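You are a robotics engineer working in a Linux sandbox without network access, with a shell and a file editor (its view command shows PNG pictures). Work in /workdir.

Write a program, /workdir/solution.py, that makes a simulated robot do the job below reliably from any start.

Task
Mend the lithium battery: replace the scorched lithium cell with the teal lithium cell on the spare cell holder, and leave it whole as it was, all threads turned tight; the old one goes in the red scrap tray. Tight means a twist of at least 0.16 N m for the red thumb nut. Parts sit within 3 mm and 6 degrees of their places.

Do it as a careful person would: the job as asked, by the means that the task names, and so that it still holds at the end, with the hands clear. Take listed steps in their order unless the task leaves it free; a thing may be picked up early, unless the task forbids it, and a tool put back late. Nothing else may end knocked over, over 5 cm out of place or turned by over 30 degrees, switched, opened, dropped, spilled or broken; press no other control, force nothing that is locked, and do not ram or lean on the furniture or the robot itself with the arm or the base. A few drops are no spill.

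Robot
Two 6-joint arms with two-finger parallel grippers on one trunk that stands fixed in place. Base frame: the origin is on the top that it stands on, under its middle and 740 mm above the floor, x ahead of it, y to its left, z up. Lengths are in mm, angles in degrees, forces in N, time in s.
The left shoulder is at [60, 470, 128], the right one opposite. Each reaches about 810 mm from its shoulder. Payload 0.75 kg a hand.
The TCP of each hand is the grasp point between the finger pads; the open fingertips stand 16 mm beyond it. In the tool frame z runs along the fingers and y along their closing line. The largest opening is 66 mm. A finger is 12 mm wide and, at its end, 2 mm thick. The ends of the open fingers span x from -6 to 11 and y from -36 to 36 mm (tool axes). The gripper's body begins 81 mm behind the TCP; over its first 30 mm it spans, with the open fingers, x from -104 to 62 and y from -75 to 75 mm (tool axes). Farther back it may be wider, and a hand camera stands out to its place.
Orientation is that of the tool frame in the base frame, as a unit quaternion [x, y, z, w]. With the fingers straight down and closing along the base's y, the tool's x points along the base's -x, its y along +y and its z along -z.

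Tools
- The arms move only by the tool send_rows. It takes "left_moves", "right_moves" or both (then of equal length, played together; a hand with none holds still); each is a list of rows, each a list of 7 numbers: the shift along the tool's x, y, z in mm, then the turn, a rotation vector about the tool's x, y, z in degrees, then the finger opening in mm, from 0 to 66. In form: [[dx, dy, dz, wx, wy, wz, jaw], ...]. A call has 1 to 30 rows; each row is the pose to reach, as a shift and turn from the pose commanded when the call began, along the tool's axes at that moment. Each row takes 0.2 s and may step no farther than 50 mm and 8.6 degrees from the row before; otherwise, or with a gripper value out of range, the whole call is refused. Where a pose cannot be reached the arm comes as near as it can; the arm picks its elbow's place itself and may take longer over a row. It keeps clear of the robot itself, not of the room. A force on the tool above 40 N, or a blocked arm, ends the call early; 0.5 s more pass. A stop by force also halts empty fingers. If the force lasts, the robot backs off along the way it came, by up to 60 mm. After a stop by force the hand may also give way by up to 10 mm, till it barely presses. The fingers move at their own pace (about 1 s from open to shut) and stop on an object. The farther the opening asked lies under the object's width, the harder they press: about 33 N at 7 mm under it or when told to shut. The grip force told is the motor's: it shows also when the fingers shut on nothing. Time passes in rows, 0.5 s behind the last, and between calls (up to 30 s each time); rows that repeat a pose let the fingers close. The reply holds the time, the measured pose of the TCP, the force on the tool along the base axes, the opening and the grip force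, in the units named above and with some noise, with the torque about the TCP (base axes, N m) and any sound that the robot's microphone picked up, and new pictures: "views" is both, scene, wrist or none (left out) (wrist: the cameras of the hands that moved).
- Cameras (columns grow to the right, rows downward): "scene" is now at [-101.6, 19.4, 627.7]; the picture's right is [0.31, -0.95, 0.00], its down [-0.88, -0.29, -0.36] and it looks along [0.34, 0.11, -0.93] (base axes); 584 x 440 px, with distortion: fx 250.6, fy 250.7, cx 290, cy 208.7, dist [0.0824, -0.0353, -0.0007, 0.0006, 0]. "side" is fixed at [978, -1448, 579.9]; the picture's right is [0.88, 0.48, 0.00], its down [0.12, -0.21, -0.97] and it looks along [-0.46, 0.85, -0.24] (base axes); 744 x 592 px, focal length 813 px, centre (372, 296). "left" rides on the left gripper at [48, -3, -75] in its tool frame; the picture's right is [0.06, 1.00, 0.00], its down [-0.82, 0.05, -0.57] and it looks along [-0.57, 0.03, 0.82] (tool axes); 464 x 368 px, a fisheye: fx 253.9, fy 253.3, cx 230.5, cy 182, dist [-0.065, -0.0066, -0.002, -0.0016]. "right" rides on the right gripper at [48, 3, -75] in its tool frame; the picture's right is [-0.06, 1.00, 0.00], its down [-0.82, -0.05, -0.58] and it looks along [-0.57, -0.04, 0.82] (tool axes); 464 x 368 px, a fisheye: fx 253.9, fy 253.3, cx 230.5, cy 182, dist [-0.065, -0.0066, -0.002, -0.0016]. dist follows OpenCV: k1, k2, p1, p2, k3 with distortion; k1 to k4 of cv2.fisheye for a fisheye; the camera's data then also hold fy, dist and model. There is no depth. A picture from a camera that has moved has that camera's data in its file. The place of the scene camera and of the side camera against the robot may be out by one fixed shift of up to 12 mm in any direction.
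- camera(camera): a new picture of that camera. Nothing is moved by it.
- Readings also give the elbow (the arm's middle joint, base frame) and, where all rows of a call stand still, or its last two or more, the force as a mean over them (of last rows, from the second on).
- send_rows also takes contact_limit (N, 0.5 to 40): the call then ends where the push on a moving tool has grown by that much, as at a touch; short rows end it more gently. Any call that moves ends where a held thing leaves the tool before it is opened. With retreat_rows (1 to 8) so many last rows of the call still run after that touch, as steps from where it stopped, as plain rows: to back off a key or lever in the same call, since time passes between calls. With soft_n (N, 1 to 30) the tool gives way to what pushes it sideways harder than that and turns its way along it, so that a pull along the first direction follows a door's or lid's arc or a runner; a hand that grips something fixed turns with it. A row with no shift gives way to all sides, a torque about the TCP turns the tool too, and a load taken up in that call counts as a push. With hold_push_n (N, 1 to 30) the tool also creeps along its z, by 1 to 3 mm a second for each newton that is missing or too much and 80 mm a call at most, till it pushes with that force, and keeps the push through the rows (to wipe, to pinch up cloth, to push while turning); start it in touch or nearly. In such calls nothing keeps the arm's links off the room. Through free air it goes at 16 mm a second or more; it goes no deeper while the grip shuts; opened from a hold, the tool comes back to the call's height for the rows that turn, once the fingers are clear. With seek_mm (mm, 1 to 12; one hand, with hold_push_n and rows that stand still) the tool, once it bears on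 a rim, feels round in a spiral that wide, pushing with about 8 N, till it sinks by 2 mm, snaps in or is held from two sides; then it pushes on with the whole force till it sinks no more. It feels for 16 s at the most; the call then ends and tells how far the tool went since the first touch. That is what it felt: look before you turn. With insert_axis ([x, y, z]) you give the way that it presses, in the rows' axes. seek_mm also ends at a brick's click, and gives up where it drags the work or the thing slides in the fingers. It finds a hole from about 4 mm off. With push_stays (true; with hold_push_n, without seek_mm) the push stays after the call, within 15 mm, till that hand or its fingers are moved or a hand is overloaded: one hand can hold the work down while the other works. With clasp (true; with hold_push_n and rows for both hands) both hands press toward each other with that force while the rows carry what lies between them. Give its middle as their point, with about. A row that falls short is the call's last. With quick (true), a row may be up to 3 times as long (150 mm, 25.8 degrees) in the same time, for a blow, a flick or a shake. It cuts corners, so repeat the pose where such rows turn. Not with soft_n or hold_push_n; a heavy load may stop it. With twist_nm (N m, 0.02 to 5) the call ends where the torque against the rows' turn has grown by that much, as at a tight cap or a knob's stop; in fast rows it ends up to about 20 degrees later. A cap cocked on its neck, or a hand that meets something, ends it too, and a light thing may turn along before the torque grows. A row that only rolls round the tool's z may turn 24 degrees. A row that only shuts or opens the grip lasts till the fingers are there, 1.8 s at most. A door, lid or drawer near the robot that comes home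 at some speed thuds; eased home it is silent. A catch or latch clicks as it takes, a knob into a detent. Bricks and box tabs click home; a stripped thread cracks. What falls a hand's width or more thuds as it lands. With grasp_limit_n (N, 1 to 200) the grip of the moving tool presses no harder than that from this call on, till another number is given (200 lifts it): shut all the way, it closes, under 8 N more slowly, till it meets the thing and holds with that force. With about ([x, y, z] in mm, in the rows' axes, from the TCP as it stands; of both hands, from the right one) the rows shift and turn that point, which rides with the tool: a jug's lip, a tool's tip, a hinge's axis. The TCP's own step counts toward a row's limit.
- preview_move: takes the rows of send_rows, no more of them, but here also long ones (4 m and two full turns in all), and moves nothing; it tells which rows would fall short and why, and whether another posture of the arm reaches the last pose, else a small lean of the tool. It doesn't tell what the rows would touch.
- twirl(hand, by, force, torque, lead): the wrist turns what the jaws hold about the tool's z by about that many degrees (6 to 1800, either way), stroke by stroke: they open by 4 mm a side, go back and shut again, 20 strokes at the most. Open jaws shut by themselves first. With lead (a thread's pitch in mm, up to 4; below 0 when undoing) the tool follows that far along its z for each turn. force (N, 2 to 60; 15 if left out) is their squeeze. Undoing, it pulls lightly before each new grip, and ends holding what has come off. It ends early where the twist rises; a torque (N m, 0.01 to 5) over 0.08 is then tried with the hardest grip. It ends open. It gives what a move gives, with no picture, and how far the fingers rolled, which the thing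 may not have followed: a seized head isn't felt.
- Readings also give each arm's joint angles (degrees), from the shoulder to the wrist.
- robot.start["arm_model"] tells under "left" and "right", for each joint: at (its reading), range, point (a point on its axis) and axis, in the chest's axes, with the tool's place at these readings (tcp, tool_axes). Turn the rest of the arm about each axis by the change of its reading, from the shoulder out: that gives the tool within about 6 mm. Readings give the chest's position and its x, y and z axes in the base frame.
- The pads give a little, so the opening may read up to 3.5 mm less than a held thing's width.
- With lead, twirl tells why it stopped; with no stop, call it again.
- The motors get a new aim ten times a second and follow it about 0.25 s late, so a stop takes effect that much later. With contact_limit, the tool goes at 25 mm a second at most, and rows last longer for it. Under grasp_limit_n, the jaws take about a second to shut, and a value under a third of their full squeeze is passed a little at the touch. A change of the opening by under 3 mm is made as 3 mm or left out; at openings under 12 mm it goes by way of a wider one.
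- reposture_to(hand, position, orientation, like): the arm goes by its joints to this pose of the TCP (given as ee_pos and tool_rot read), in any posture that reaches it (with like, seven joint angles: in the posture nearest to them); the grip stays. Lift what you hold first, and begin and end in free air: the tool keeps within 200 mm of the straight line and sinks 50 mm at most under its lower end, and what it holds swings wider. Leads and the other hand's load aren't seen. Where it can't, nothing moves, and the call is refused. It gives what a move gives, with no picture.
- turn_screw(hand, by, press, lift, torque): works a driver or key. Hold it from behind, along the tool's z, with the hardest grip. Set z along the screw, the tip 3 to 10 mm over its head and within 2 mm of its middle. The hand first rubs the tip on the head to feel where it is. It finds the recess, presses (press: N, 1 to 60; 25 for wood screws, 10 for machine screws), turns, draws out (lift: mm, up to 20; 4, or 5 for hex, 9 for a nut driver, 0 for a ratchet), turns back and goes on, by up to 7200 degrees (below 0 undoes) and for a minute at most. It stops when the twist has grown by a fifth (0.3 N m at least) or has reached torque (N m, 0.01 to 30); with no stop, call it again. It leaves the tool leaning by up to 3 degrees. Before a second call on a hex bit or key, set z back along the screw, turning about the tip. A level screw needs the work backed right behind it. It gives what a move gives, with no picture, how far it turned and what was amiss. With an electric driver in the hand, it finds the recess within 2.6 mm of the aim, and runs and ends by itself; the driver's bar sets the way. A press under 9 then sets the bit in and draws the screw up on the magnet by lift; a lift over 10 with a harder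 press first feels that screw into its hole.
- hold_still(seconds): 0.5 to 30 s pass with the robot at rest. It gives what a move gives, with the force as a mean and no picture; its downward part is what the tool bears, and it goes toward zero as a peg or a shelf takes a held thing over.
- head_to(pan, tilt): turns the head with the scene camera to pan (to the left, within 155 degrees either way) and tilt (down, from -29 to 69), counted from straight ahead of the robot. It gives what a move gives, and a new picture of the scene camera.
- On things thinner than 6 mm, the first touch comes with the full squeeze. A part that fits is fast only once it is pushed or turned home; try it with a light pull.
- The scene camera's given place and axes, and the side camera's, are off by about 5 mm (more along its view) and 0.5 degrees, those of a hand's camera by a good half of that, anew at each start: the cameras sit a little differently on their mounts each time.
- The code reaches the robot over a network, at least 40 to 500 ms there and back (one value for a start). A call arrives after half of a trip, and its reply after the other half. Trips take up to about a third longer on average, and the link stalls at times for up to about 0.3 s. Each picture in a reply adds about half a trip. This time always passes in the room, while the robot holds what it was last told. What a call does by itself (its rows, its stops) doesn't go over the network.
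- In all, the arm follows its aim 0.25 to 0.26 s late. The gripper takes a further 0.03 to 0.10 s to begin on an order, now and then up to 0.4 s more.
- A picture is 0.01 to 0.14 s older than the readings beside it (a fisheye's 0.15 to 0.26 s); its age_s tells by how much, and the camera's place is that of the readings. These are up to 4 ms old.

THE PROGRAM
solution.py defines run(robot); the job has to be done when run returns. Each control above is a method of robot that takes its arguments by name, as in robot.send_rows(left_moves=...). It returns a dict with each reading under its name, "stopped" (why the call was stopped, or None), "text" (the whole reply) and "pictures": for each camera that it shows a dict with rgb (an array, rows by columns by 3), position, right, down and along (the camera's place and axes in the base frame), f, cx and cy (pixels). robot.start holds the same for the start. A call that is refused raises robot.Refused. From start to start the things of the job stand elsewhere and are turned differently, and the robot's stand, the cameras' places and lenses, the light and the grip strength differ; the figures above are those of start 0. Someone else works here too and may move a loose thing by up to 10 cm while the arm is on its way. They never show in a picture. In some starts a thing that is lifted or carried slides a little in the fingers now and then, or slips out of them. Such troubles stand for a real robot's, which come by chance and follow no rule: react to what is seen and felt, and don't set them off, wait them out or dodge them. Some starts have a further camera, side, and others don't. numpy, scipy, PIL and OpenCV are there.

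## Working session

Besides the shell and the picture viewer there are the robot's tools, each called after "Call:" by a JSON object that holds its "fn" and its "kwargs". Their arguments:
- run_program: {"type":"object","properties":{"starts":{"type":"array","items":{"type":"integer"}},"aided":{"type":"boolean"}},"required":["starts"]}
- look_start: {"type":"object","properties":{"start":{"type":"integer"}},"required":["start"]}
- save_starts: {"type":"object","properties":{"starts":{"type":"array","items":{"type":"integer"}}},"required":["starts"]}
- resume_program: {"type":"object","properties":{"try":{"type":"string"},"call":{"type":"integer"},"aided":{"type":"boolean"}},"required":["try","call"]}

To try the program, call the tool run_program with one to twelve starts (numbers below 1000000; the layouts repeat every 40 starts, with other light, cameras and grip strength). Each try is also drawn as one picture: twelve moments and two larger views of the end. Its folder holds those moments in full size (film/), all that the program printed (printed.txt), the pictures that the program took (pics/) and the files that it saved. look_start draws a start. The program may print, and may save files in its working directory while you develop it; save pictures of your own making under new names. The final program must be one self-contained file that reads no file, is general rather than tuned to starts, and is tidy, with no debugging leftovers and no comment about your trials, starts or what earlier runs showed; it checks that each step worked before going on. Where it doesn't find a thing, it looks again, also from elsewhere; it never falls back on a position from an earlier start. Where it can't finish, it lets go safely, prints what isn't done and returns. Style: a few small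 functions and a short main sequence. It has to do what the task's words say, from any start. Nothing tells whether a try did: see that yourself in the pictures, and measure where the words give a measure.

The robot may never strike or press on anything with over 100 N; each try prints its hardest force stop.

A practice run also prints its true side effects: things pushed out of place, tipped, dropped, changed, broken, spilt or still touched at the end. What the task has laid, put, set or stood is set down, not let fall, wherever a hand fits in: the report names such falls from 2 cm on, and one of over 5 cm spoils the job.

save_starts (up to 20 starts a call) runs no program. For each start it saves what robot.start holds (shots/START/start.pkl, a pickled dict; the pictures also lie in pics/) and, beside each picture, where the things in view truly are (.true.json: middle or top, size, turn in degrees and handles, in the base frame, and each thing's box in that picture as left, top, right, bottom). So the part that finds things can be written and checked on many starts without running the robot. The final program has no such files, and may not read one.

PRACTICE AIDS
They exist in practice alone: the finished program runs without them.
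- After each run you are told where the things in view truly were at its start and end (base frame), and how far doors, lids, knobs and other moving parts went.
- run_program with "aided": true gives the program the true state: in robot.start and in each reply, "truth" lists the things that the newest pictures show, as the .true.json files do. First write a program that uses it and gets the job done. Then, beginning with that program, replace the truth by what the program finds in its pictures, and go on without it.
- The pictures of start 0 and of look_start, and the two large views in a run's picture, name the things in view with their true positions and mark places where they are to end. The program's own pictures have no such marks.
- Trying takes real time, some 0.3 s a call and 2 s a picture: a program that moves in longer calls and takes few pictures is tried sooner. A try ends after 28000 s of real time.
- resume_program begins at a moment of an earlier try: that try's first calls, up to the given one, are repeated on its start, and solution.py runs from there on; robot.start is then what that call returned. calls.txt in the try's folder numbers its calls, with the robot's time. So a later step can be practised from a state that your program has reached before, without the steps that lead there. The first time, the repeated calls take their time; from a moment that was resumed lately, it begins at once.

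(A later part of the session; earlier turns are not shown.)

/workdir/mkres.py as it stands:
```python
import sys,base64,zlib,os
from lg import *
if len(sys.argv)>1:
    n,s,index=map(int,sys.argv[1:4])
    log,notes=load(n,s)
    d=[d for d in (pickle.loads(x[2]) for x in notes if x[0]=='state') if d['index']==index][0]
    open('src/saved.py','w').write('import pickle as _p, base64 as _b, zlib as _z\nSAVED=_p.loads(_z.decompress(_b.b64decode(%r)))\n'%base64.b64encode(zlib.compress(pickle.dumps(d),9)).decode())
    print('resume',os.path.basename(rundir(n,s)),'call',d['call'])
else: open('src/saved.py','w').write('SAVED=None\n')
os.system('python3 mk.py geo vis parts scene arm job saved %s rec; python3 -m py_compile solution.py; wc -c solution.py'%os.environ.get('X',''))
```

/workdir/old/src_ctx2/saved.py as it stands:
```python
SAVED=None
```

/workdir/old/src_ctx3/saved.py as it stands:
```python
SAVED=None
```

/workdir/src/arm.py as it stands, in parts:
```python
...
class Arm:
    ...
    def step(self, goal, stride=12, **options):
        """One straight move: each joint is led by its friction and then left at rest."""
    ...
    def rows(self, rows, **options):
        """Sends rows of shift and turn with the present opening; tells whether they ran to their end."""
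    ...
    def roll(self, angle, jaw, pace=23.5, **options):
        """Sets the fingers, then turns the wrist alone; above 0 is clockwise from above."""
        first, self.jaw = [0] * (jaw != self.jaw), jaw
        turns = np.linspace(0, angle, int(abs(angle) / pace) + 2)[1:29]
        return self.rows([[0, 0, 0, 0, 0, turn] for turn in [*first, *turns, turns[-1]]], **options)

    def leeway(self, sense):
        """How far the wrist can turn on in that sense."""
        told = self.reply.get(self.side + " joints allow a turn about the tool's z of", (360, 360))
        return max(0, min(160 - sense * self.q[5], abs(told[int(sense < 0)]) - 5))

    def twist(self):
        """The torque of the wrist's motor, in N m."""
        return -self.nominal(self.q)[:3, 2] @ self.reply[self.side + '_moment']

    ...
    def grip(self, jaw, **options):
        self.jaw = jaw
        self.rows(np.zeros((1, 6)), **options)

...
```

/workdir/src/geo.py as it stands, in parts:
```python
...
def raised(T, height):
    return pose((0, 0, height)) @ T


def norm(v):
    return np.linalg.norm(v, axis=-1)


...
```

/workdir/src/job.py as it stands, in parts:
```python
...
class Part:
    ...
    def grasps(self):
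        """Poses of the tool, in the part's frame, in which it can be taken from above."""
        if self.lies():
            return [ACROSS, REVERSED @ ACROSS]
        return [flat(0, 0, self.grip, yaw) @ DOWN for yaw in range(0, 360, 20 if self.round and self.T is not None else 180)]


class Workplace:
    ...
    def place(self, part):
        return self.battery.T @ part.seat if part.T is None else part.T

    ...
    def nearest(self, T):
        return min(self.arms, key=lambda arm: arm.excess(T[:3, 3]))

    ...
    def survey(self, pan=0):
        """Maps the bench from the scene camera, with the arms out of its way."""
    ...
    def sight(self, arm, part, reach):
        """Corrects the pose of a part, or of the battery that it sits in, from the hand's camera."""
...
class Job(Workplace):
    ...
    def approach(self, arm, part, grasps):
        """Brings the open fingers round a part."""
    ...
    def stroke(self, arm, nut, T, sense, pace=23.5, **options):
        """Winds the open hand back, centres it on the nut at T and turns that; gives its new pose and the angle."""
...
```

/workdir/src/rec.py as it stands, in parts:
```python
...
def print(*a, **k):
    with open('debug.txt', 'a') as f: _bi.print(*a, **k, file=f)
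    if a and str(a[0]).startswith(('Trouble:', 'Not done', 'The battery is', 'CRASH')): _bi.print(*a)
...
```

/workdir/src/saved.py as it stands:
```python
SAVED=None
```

```bash
cd /workdir; cat > src/exp15.py <<'E'

def rel(arm, T):
    L = arm.reply.get('truth', [])
    N = [t for t in L if 'nut' in t['name']]; B = [t for t in L if 'base' in t['name']]
    if not N or not B: return '?'
    n = min(N, key=lambda t: norm(np.array(t['centre'][:2]) - T[:2, 3])); b = B[0]
    return '%d/%d' % ((b['yaw'] - n['yaw'] + 180) % 360 - 180, b['yaw'])

def twists(job):
    nut = job.nuts[0]; arm = job.nearest(job.place(nut))
    job.survey()
    job.approach(arm, nut, nut.grasps())
    T = job.place(nut)
    for k, push in enumerate((0, 7, 0, 7, 7)):
        for _ in range(2): T = job.stroke(arm, nut, T, -1)[0]
        drags = []
        for _ in range(4):
            T = job.stroke(arm, nut, T, 1, 15, twist_nm=.15)[0]
            if arm.reply['stopped']: break
            drags.append(arm.twist())
        drag = np.median(drags) if drags else .06
        if arm.leeway(1) < 120:
            arm.roll(-150, nut.opening); arm.grip(0)
        arm.rows([[0, 0, push, 0, 0, 0]] * 3, views='wrist')
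        out = ['%.0f@%s' % (100 * (arm.twist() - drag), rel(arm, T))]
        for j in range(8 if k < 4 else 16):
            arm.rows([[0, 0, 0, 0, 0, 7]] * 2)
            a = arm.twist() - drag
            arm.rows([[0] * 6] * 4, views='wrist')
            out.append('%.0f,%.0f@%s' % (100 * a, 100 * (arm.twist() - drag), rel(arm, T)))
        print('\nTW push', push, 'drag %.2f' % drag, 'Fz %.0f' % arm.reply[arm.side + '_wrist_force'][2], ' '.join(out))
        arm.rows([[0, 0, -push, 0, 0, 0]] * 2)
        arm.grip(nut.opening); arm.step(raised(arm.T, 32), 10); job.sight(arm, nut, 30)
        job.approach(arm, nut, nut.grasps()); T = job.place(nut)

def steps(job):
    return [('prep', job.prepare), ('twists', twists, job)]
E
X=exp15 python3 mkres.py
```

```text
69049 solution.py
```

Call:
{"fn": "run_program", "kwargs": {"starts": [58,49,61,56], "aided": true}}

```text
start 58: the program ran to its end; ended at 1049 s after 502 calls; force stops 0; side effects: bp scrap was pushed out of place; picture: runs/042_start58/film.png
truly, at the start (base frame, mm): battery base middle [229.0, 8.0, 52.0], turned -94.0 degrees; teal lithium cell middle [231.0, 40.0, 41.0], turned -94.0 degrees; teal lithium cell middle [229.0, 19.0, 41.0], turned -94.0 degrees; teal lithium cell middle [165.0, -230.0, 33.0], turned -152.0 degrees; teal lithium cell middle [227.0, -23.0, 41.0], turned -94.0 degrees; grey battery hood middle [229.0, 8.0, 78.0], turned -94.0 degrees; red thumb nut middle [233.0, 68.0, 102.0], turned -94.0 degrees; red thumb nut middle [225.0, -51.0, 102.0], turned -94.0 degrees; scorched lithium cell middle [228.0, -2.0, 41.0], turned -94.0 degrees; red scrap tray top [200.0, 204.0, 4.0], turned -91.0 degrees; battery leaflet middle [436.0, -106.0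, 133.0], turned -88.0 degrees; red scrap tray middle [200.0, 204.0, 14.0], turned -91.0 degrees; yellow polishing cloth middle [373.0, 310.0, 18.0], its own corners [[447.0, 290.0, 1.0], [462.0, 374.0, 7.0], [289.0, 288.0, 1.0], [364.0, 185.0, 1.0]], 29% lying open; spare cell holder middle [235.0, -267.0, 11.0], turned -79.0 degrees
truly, at the end (base frame, mm): battery base middle [161.0, 136.0, 52.0], turned 142.0 degrees; teal lithium cell middle [186.0, 116.0, 41.0], turned 147.0 degrees; teal lithium cell middle [169.0, 130.0, 41.0], turned 148.0 degrees; teal lithium cell middle [165.0, -230.0, 33.0], turned -152.0 degrees; teal lithium cell middle [136.0, 156.0, 41.0], turned 144.0 degrees; grey battery hood middle [161.0, 136.0, 78.0], turned 142.0 degrees; red thumb nut middle [208.0, 98.0, 102.0], turned 85.0 degrees; red thumb nut middle [114.0, 173.0, 102.0], turned 142.0 degrees; scorched lithium cell middle [153.0, 143.0, 41.0], turned 144.0 degrees; red scrap tray top [94.0, 267.0, 4.0], turned -137.0 degrees; spare cell holder middle [235.0, -267.0, 11.0], turned -79.0 degrees; yellow polishing cloth middle [373.0, 310.0, 18.0], its own corners [[447.0, 290.0, 1.0], [462.0, 374.0, 7.0], [289.0, 288.0, 1.0], [364.0, 185.0, 1.0]], 29% lying open; red scrap tray middle [94.0, 267.0, 14.0], turned -137.0 degrees; battery leaflet middle [448.0, -107.0, 133.0], turned -90.0 degrees
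Trouble: the nut is not between the fingers
Trouble: the battery is not where it was
Trouble: the nut is not between the fingers
Trouble: the nut is not between the fingers
Trouble: the nut is not between the fingers
Not done: twists

start 49: the program ran to its end; ended at 1075 s after 468 calls; force stops 0; side effects: bp scrap was pushed out of place; picture: runs/042_start49/film.png
truly, at the start (base frame, mm): battery base middle [257.0, 90.0, 52.0], turned -43.0 degrees; teal lithium cell middle [234.0, 111.0, 41.0], turned -43.0 degrees; teal lithium cell middle [250.0, 97.0, 41.0], turned -43.0 degrees; teal lithium cell middle [211.0, -175.0, 33.0], turned 108.0 degrees; teal lithium cell middle [280.0, 68.0, 41.0], turned -43.0 degrees; grey battery hood middle [257.0, 89.0, 78.0], turned -43.0 degrees; red thumb nut middle [214.0, 130.0, 102.0], turned -43.0 degrees; red thumb nut middle [301.0, 49.0, 102.0], turned -43.0 degrees; scorched lithium cell middle [265.0, 82.0, 41.0], turned -43.0 degrees; red scrap tray top [271.0, 272.0, 4.0], turned -88.0 degrees; red scrap tray middle [271.0, 272.0, 14.0], turned -88.0 degrees; yellow polishing cloth middle [423.0, 410.0, 18.0], its own corners [[497.0, 390.0, 1.0], [512.0, 474.0, 7.0], [339.0, 387.0, 1.0], [414.0, 284.0, 1.0]], 29% lying open; battery leaflet middle [473.0, 42.0, 133.0], turned -94.0 degrees; spare cell holder middle [264.0, -125.0, 11.0], turned -92.0 degrees
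truly, at the end (base frame, mm): battery base middle [262.0, 161.0, 52.0], turned 104.0 degrees; teal lithium cell middle [270.0, 130.0, 41.0], turned 106.0 degrees; teal lithium cell middle [265.0, 151.0, 41.0], turned 104.0 degrees; teal lithium cell middle [211.0, -175.0, 33.0], turned 108.0 degrees; teal lithium cell middle [254.0, 191.0, 41.0], turned 111.0 degrees; grey battery hood middle [262.0, 161.0, 78.0], turned 104.0 degrees; red thumb nut middle [277.0, 103.0, 102.0], turned 10.0 degrees; red thumb nut middle [247.0, 219.0, 102.0], turned 31.0 degrees; scorched lithium cell middle [260.0, 171.0, 41.0], turned 107.0 degrees; red scrap tray top [189.0, 348.0, 4.0], turned -108.0 degrees; red scrap tray middle [189.0, 348.0, 14.0], turned -108.0 degrees; yellow polishing cloth middle [423.0, 410.0, 18.0], its own corners [[497.0, 390.0, 1.0], [512.0, 474.0, 7.0], [339.0, 387.0, 1.0], [414.0, 284.0, 1.0]], 29% lying open; spare cell holder middle [264.0, -125.0, 11.0], turned -92.0 degrees
Trouble: the battery is not where it was
Trouble: the battery is not where it was
Trouble: the nut is not between the fingers
Trouble: the nut is not between the fingers
Trouble: the nut is not between the fingers
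Not done: twists

start 61: the program ran to its end; ended at 524 s after 253 calls; force stops 0; side effects: none; picture: runs/042_start61/film.png
truly, at the start (base frame, mm): battery base middle [145.0, 4.0, 52.0], turned -97.0 degrees; teal lithium cell middle [149.0, 35.0, 41.0], turned -97.0 degrees; teal lithium cell middle [147.0, 14.0, 41.0], turned -97.0 degrees; teal lithium cell middle [289.0, -201.0, 33.0], turned -75.0 degrees; teal lithium cell middle [142.0, -28.0, 41.0], turned -97.0 degrees; grey battery hood middle [145.0, 4.0, 78.0], turned -97.0 degrees; red thumb nut middle [152.0, 63.0, 102.0], turned -97.0 degrees; red thumb nut middle [138.0, -56.0, 102.0], turned -97.0 degrees; scorched lithium cell middle [144.0, -7.0, 41.0], turned -97.0 degrees; red scrap tray top [248.0, 213.0, 4.0], turned -100.0 degrees; battery leaflet middle [437.0, -65.0, 133.0], turned -92.0 degrees; yellow polishing cloth middle [423.0, 360.0, 18.0], its own corners [[497.0, 340.0, 1.0], [512.0, 424.0, 7.0], [339.0, 338.0, 1.0], [414.0, 235.0, 1.0]], 29% lying open; red scrap tray middle [248.0, 213.0, 14.0], turned -100.0 degrees; spare cell holder middle [261.0, -240.0, 11.0], turned -73.0 degrees
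truly, at the end (base frame, mm): battery base middle [143.0, -1.0, 52.0], turned -100.0 degrees; teal lithium cell middle [148.0, 30.0, 41.0], turned -101.0 degrees; teal lithium cell middle [145.0, 9.0, 41.0], turned -105.0 degrees; teal lithium cell middle [289.0, -201.0, 33.0], turned -75.0 degrees; teal lithium cell middle [137.0, -32.0, 41.0], turned -99.0 degrees; grey battery hood middle [143.0, -1.0, 78.0], turned -100.0 degrees; red thumb nut middle [154.0, 58.0, 102.0], turned -165.0 degrees; red thumb nut middle [133.0, -60.0, 102.0], turned -100.0 degrees; scorched lithium cell middle [141.0, -11.0, 41.0], turned -103.0 degrees; red scrap tray top [248.0, 213.0, 4.0], turned -100.0 degrees; spare cell holder middle [261.0, -240.0, 11.0], turned -73.0 degrees; red scrap tray middle [248.0, 213.0, 14.0], turned -100.0 degrees; yellow polishing cloth middle [423.0, 360.0, 18.0], its own corners [[497.0, 340.0, 1.0], [512.0, 424.0, 7.0], [339.0, 338.0, 1.0], [414.0, 235.0, 1.0]], 29% lying open; battery leaflet middle [437.0, -65.0, 133.0], turned -92.0 degrees
The battery is mended.

start 56: the program ran to its end; ended at 1025 s after 508 calls; force stops 0; side effects: bp scrap was pushed out of place; picture: runs/042_start56/film.png
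truly, at the start (base frame, mm): battery base middle [192.0, 38.0, 52.0], turned -41.0 degrees; teal lithium cell middle [168.0, 59.0, 41.0], turned -41.0 degrees; teal lithium cell middle [184.0, 45.0, 41.0], turned -41.0 degrees; teal lithium cell middle [286.0, -208.0, 37.0], turned -107.0 degrees; teal lithium cell middle [216.0, 17.0, 41.0], turned -41.0 degrees; grey battery hood middle [192.0, 38.0, 78.0], turned -41.0 degrees; red thumb nut middle [147.0, 77.0, 102.0], turned -41.0 degrees; red thumb nut middle [237.0, -2.0, 102.0], turned -41.0 degrees; scorched lithium cell middle [200.0, 31.0, 41.0], turned -41.0 degrees; red scrap tray top [263.0, 237.0, 4.0], turned -78.0 degrees; red scrap tray middle [263.0, 237.0, 14.0], turned -78.0 degrees; yellow polishing cloth middle [423.0, 360.0, 18.0], its own corners [[497.0, 340.0, 1.0], [512.0, 424.0, 7.0], [339.0, 337.0, 1.0], [414.0, 234.0, 1.0]], 29% lying open; spare cell holder middle [286.0, -208.0, 11.0], turned -107.0 degrees; battery leaflet middle [505.0, -60.0, 133.0], turned -87.0 degrees
truly, at the end (base frame, mm): battery base middle [86.0, 87.0, 52.0], turned -173.0 degrees; teal lithium cell middle [117.0, 91.0, 41.0], turned -173.0 degrees; teal lithium cell middle [96.0, 89.0, 41.0], turned -173.0 degrees; teal lithium cell middle [286.0, -208.0, 37.0], turned -107.0 degrees; teal lithium cell middle [54.0, 82.0, 41.0], turned -173.0 degrees; grey battery hood middle [86.0, 87.0, 78.0], turned -173.0 degrees; red thumb nut middle [145.0, 95.0, 102.0], turned 139.0 degrees; red thumb nut middle [26.0, 79.0, 102.0], turned 156.0 degrees; scorched lithium cell middle [75.0, 85.0, 41.0], turned -174.0 degrees; red scrap tray top [251.0, 298.0, 4.0], turned -95.0 degrees; red scrap tray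 middle [251.0, 298.0, 14.0], turned -95.0 degrees; yellow polishing cloth middle [424.0, 360.0, 18.0], its own corners [[497.0, 340.0, 1.0], [512.0, 424.0, 7.0], [344.0, 340.0, 1.0], [414.0, 234.0, 1.0]], 28% lying open; spare cell holder middle [286.0, -208.0, 11.0], turned -107.0 degrees
Trouble: the battery is not where it was
Trouble: the battery is not where it was
The battery is mended.
```

```bash
cd /workdir; grep -hE "^TW|SOUND|Trouble" runs/042_*/debug.txt
```

```text
TW push 0 drag 0.10 Fz 4 -22@29/-44 17,7@30/-44 21,8@34/-44 22,8@35/-44 30,12@40/-45 7,4@40/-45 27,14@41/-45 43,24@46/-45 48,28@52/-46
TW push 7 drag 0.11 Fz 11 -11@30/-46 21,2@32/-46 27,11@36/-46 24,15@42/-46 18,9@43/-46 3,4@43/-46 0,-6@43/-46 16,6@44/-46 28,17@45/-46
TW push 0 drag 0.07 Fz 0 -6@24/-48 23,13@28/-48 25,12@34/-48 34,18@40/-48 33,20@44/-48 27,17@45/-48 12,9@45/-48 11,6@45/-48 35,27@46/-48
TW push 7 drag 0.09 Fz 10 -11@18/-48 12,0@23/-48 17,1@29/-48 28,15@34/-49 33,20@40/-49 39,19@45/-49 44,24@51/-49 37,24@52/-49 25,21@53/-49
TW push 7 drag 0.07 Fz 6 -17@25/72 26,18@30/72 34,19@36/72 35,19@42/72 29,20@46/70 35,24@50/70 47,44@55/69 28,16@59/68 34,20@64/67 36,24@69/66 46,27@75/66 40,21@77/64 38,8@81/64 40,25@83/61 35,19@86/61 39,28@91/60 31,17@94/59
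Trouble: the battery is not where it was
TW push 0 drag 0.09 Fz 2 -20@24/58 14,0@28/58 24,9@32/58 10,3@33/58 30,10@38/57 39,17@45/57 37,20@50/56 19,13@51/56 21,-3@51/54
TW push 7 drag 0.09 Fz 16 -8@32/82 23,14@33/82 31,12@39/82 39,22@43/82 28,19@44/82 31,22@46/82 27,15@47/81 34,12@48/81 34,16@50/80
Trouble: the battery is not where it was
TW push 0 drag 0.03 Fz 2 -5@2/80 17,4@8/80 17,10@15/80 20,10@21/80 18,11@28/80 30,19@33/80 26,17@38/80 42,30@42/79 21,8@50/79
TW push 7 drag 0.09 Fz 15 -7@30/80 24,8@33/80 28,17@39/80 33,23@44/79 40,22@49/79 44,29@55/79 31,15@62/79 31,15@69/79 38,25@75/79
Trouble: the nut is not between the fingers
Trouble: the nut is not between the fingers
Trouble: the nut is not between the fingers
TW push 0 drag 0.08 Fz 0 -21@29/-42 23,12@31/-42 26,18@36/-42 29,16@41/-42 23,6@42/-42 26,7@42/-42 15,14@42/-43 13,8@43/-43 41,21@47/-45
TW push 7 drag 0.06 Fz 13 -8@33/-45 29,15@36/-45 45,23@43/-45 45,29@48/-45 41,24@53/-45 46,30@55/-45 28,13@55/-45 27,17@56/-45 28,19@57/-45
TW push 0 drag 0.06 Fz 0 -21@15/35 11,1@20/35 23,12@26/35 25,16@32/35 33,15@38/35 36,19@43/35 34,18@43/35 14,10@44/35 17,7@44/35
Trouble: the battery is not where it was
TW push 0 drag 0.00 Fz 0 -0@18/35 25,15@24/35 25,14@30/35 39,26@35/35 41,17@41/35 42,28@46/35 31,19@46/35 35,18@47/35 32,10@47/34
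TW push 7 drag 0.07 Fz 10 -6@29/34 24,6@33/34 21,10@39/34 16,7@46/34 25,17@53/34 15,1@58/32 22,14@65/32 22,9@72/32 30,17@79/32
TW push 0 drag 0.06 Fz -1 -18@43/-152 21,14@44/-152 13,6@44/-152 16,12@44/-152 38,19@45/-155 36,22@45/-161 34,20@47/-166 35,21@47/-170 28,21@48/-171
Trouble: the battery is not where it was
TW push 0 drag 0.11 Fz 1 -12@27/-171 25,9@33/-171 18,16@35/-171 6,-16@36/-171 13,4@36/-171 14,8@36/-171 1,5@36/-171 0,-1@36/-171 6,3@36/-171
TW push 7 drag 0.06 Fz 5 -4@21/-171 3,-1@21/-171 -2,2@22/-171 13,5@25/-171 21,10@30/-171 31,22@32/-171 16,8@32/-171 8,6@32/-171 5,2@32/-171
TW push 0 drag 0.18 Fz 0 -19@18/-172 1,-9@22/-172 1,-9@22/-172 3,-5@23/-172 14,1@27/-172 7,-7@30/-172 -12,-11@30/-172 -11,-10@30/-172 -8,-11@30/-172
TW push 7 drag 0.06 Fz 9 -1@24/-172 23,3@29/-172 23,14@30/-172 3,8@30/-172 10,6@30/-172 23,12@31/-172 7,3@31/-172 4,0@31/-172 0,1@31/-172
TW push 7 drag 0.06 Fz 7 -8@18/-172 1,-1@18/-172 5,-0@18/-172 23,5@22/-172 23,9@29/-172 32,18@30/-172 9,10@31/-172 8,8@31/-172 5,9@31/-172 8,6@31/-172 11,13@31/-172 9,8@31/-172 10,8@31/-172 11,7@31/-172 10,10@31/-172 5,8@31/-172 3,9@31/-172
TW push 0 drag 0.08 Fz -0 -14@31/-94 27,14@36/-94 23,11@39/-94 10,3@40/-94 8,5@40/-94 18,6@41/-95 32,13@42/-96 44,29@47/-97 20,16@49/-102
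TW push 7 drag 0.07 Fz 9 -7@34/-102 28,20@36/-102 39,23@42/-102 45,28@48/-102 38,27@49/-102 31,19@50/-102 15,7@50/-103 28,20@51/-103 34,22@52/-103
TW push 0 drag 0.08 Fz 2 -12@28/-103 21,13@31/-103 30,16@37/-103 32,16@42/-103 24,13@43/-103 13,8@43/-103 5,-3@43/-103 26,12@44/-103 38,17@46/-104
TW push 7 drag 0.04 Fz 9 -7@34/-103 40,21@37/-103 37,20@43/-103 43,27@49/-103 41,24@51/-104 38,21@53/-104 32,15@54/-104 25,19@53/-105 24,-0@54/-105
Trouble: the nut is not between the fingers
TW push 0 drag 0.05 Fz 0 -6@23/-100 20,10@28/-100 21,10@34/-100 28,18@39/-100 34,17@42/-101 30,19@43/-101 32,20@43/-102 23,12@44/-102 6,3@44/-102
TW push 7 drag 0.04 Fz 6 -1@28/-102 29,18@31/-102 38,22@37/-102 42,22@43/-102 42,24@48/-102 37,26@49/-103 17,12@49/-103 24,13@50/-103 24,16@50/-104
TW push 0 drag 0.06 Fz 0 -7@24/-105 22,9@28/-105 29,10@33/-105 32,18@39/-105 33,16@43/-105 22,11@44/-105 14,11@44/-105 7,-4@44/-105 18,13@44/-106
TW push 7 drag 0.05 Fz 9 -11@31/-106 28,16@35/-106 37,24@41/-106 40,27@46/-106 41,21@50/-106 27,16@50/-107 29,21@51/-107 21,10@51/-108 10,1@52/-108
TW push 7 drag 0.02 Fz 1 -10@28/-72 30,23@30/-72 34,23@36/-72 35,24@41/-72 30,22@41/-72 30,20@42/-72 30,22@42/-72 25,4@42/-73 55,37@46/-73 56,31@52/-73 36,24@53/-74 24,15@54/-75 34,21@55/-75 57,35@57/-76 60,43@61/-78 66,45@68/-78 55,43@70/-82
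Trouble: the battery is not where it was
Trouble: the nut is not between the fingers
Trouble: the nut is not between the fingers
Trouble: the nut is not between the fingers
TW push 0 drag 0.11 Fz 1 -22@21/-97 3,-3@21/-97 13,6@22/-97 20,5@28/-97 25,9@33/-97 32,18@39/-97 30,18@42/-98 21,9@43/-99 11,11@44/-99
TW push 7 drag 0.11 Fz 6 -10@17/-99 10,7@22/-99 21,11@26/-99 28,13@32/-99 29,16@38/-99 29,15@42/-99 21,14@43/-99 15,6@43/-99 11,7@43/-99
TW push 0 drag 0.10 Fz -1 -13@21/-99 19,11@26/-99 27,13@32/-99 20,13@38/-99 32,12@42/-100 30,19@46/-100 26,18@47/-101 29,17@48/-101 20,14@48/-101
TW push 7 drag 0.05 Fz 12 -5@16/-102 23,13@21/-102 22,12@27/-102 35,18@34/-102 43,23@40/-102 42,27@45/-102 47,36@50/-102 41,29@52/-102 18,10@52/-103
TW push 7 drag 0.05 Fz -3 -8@28/-102 31,15@31/-102 34,21@37/-102 34,26@43/-102 41,28@48/-102 39,20@50/-102 27,12@50/-103 29,16@51/-103 34,21@51/-104 47,24@52/-104 50,32@58/-104 2,-1@59/-104 22,14@59/-104 59,42@63/-104 -5,-2@65/-100 -2,-5@65/-100 -6,-5@65/-100
```

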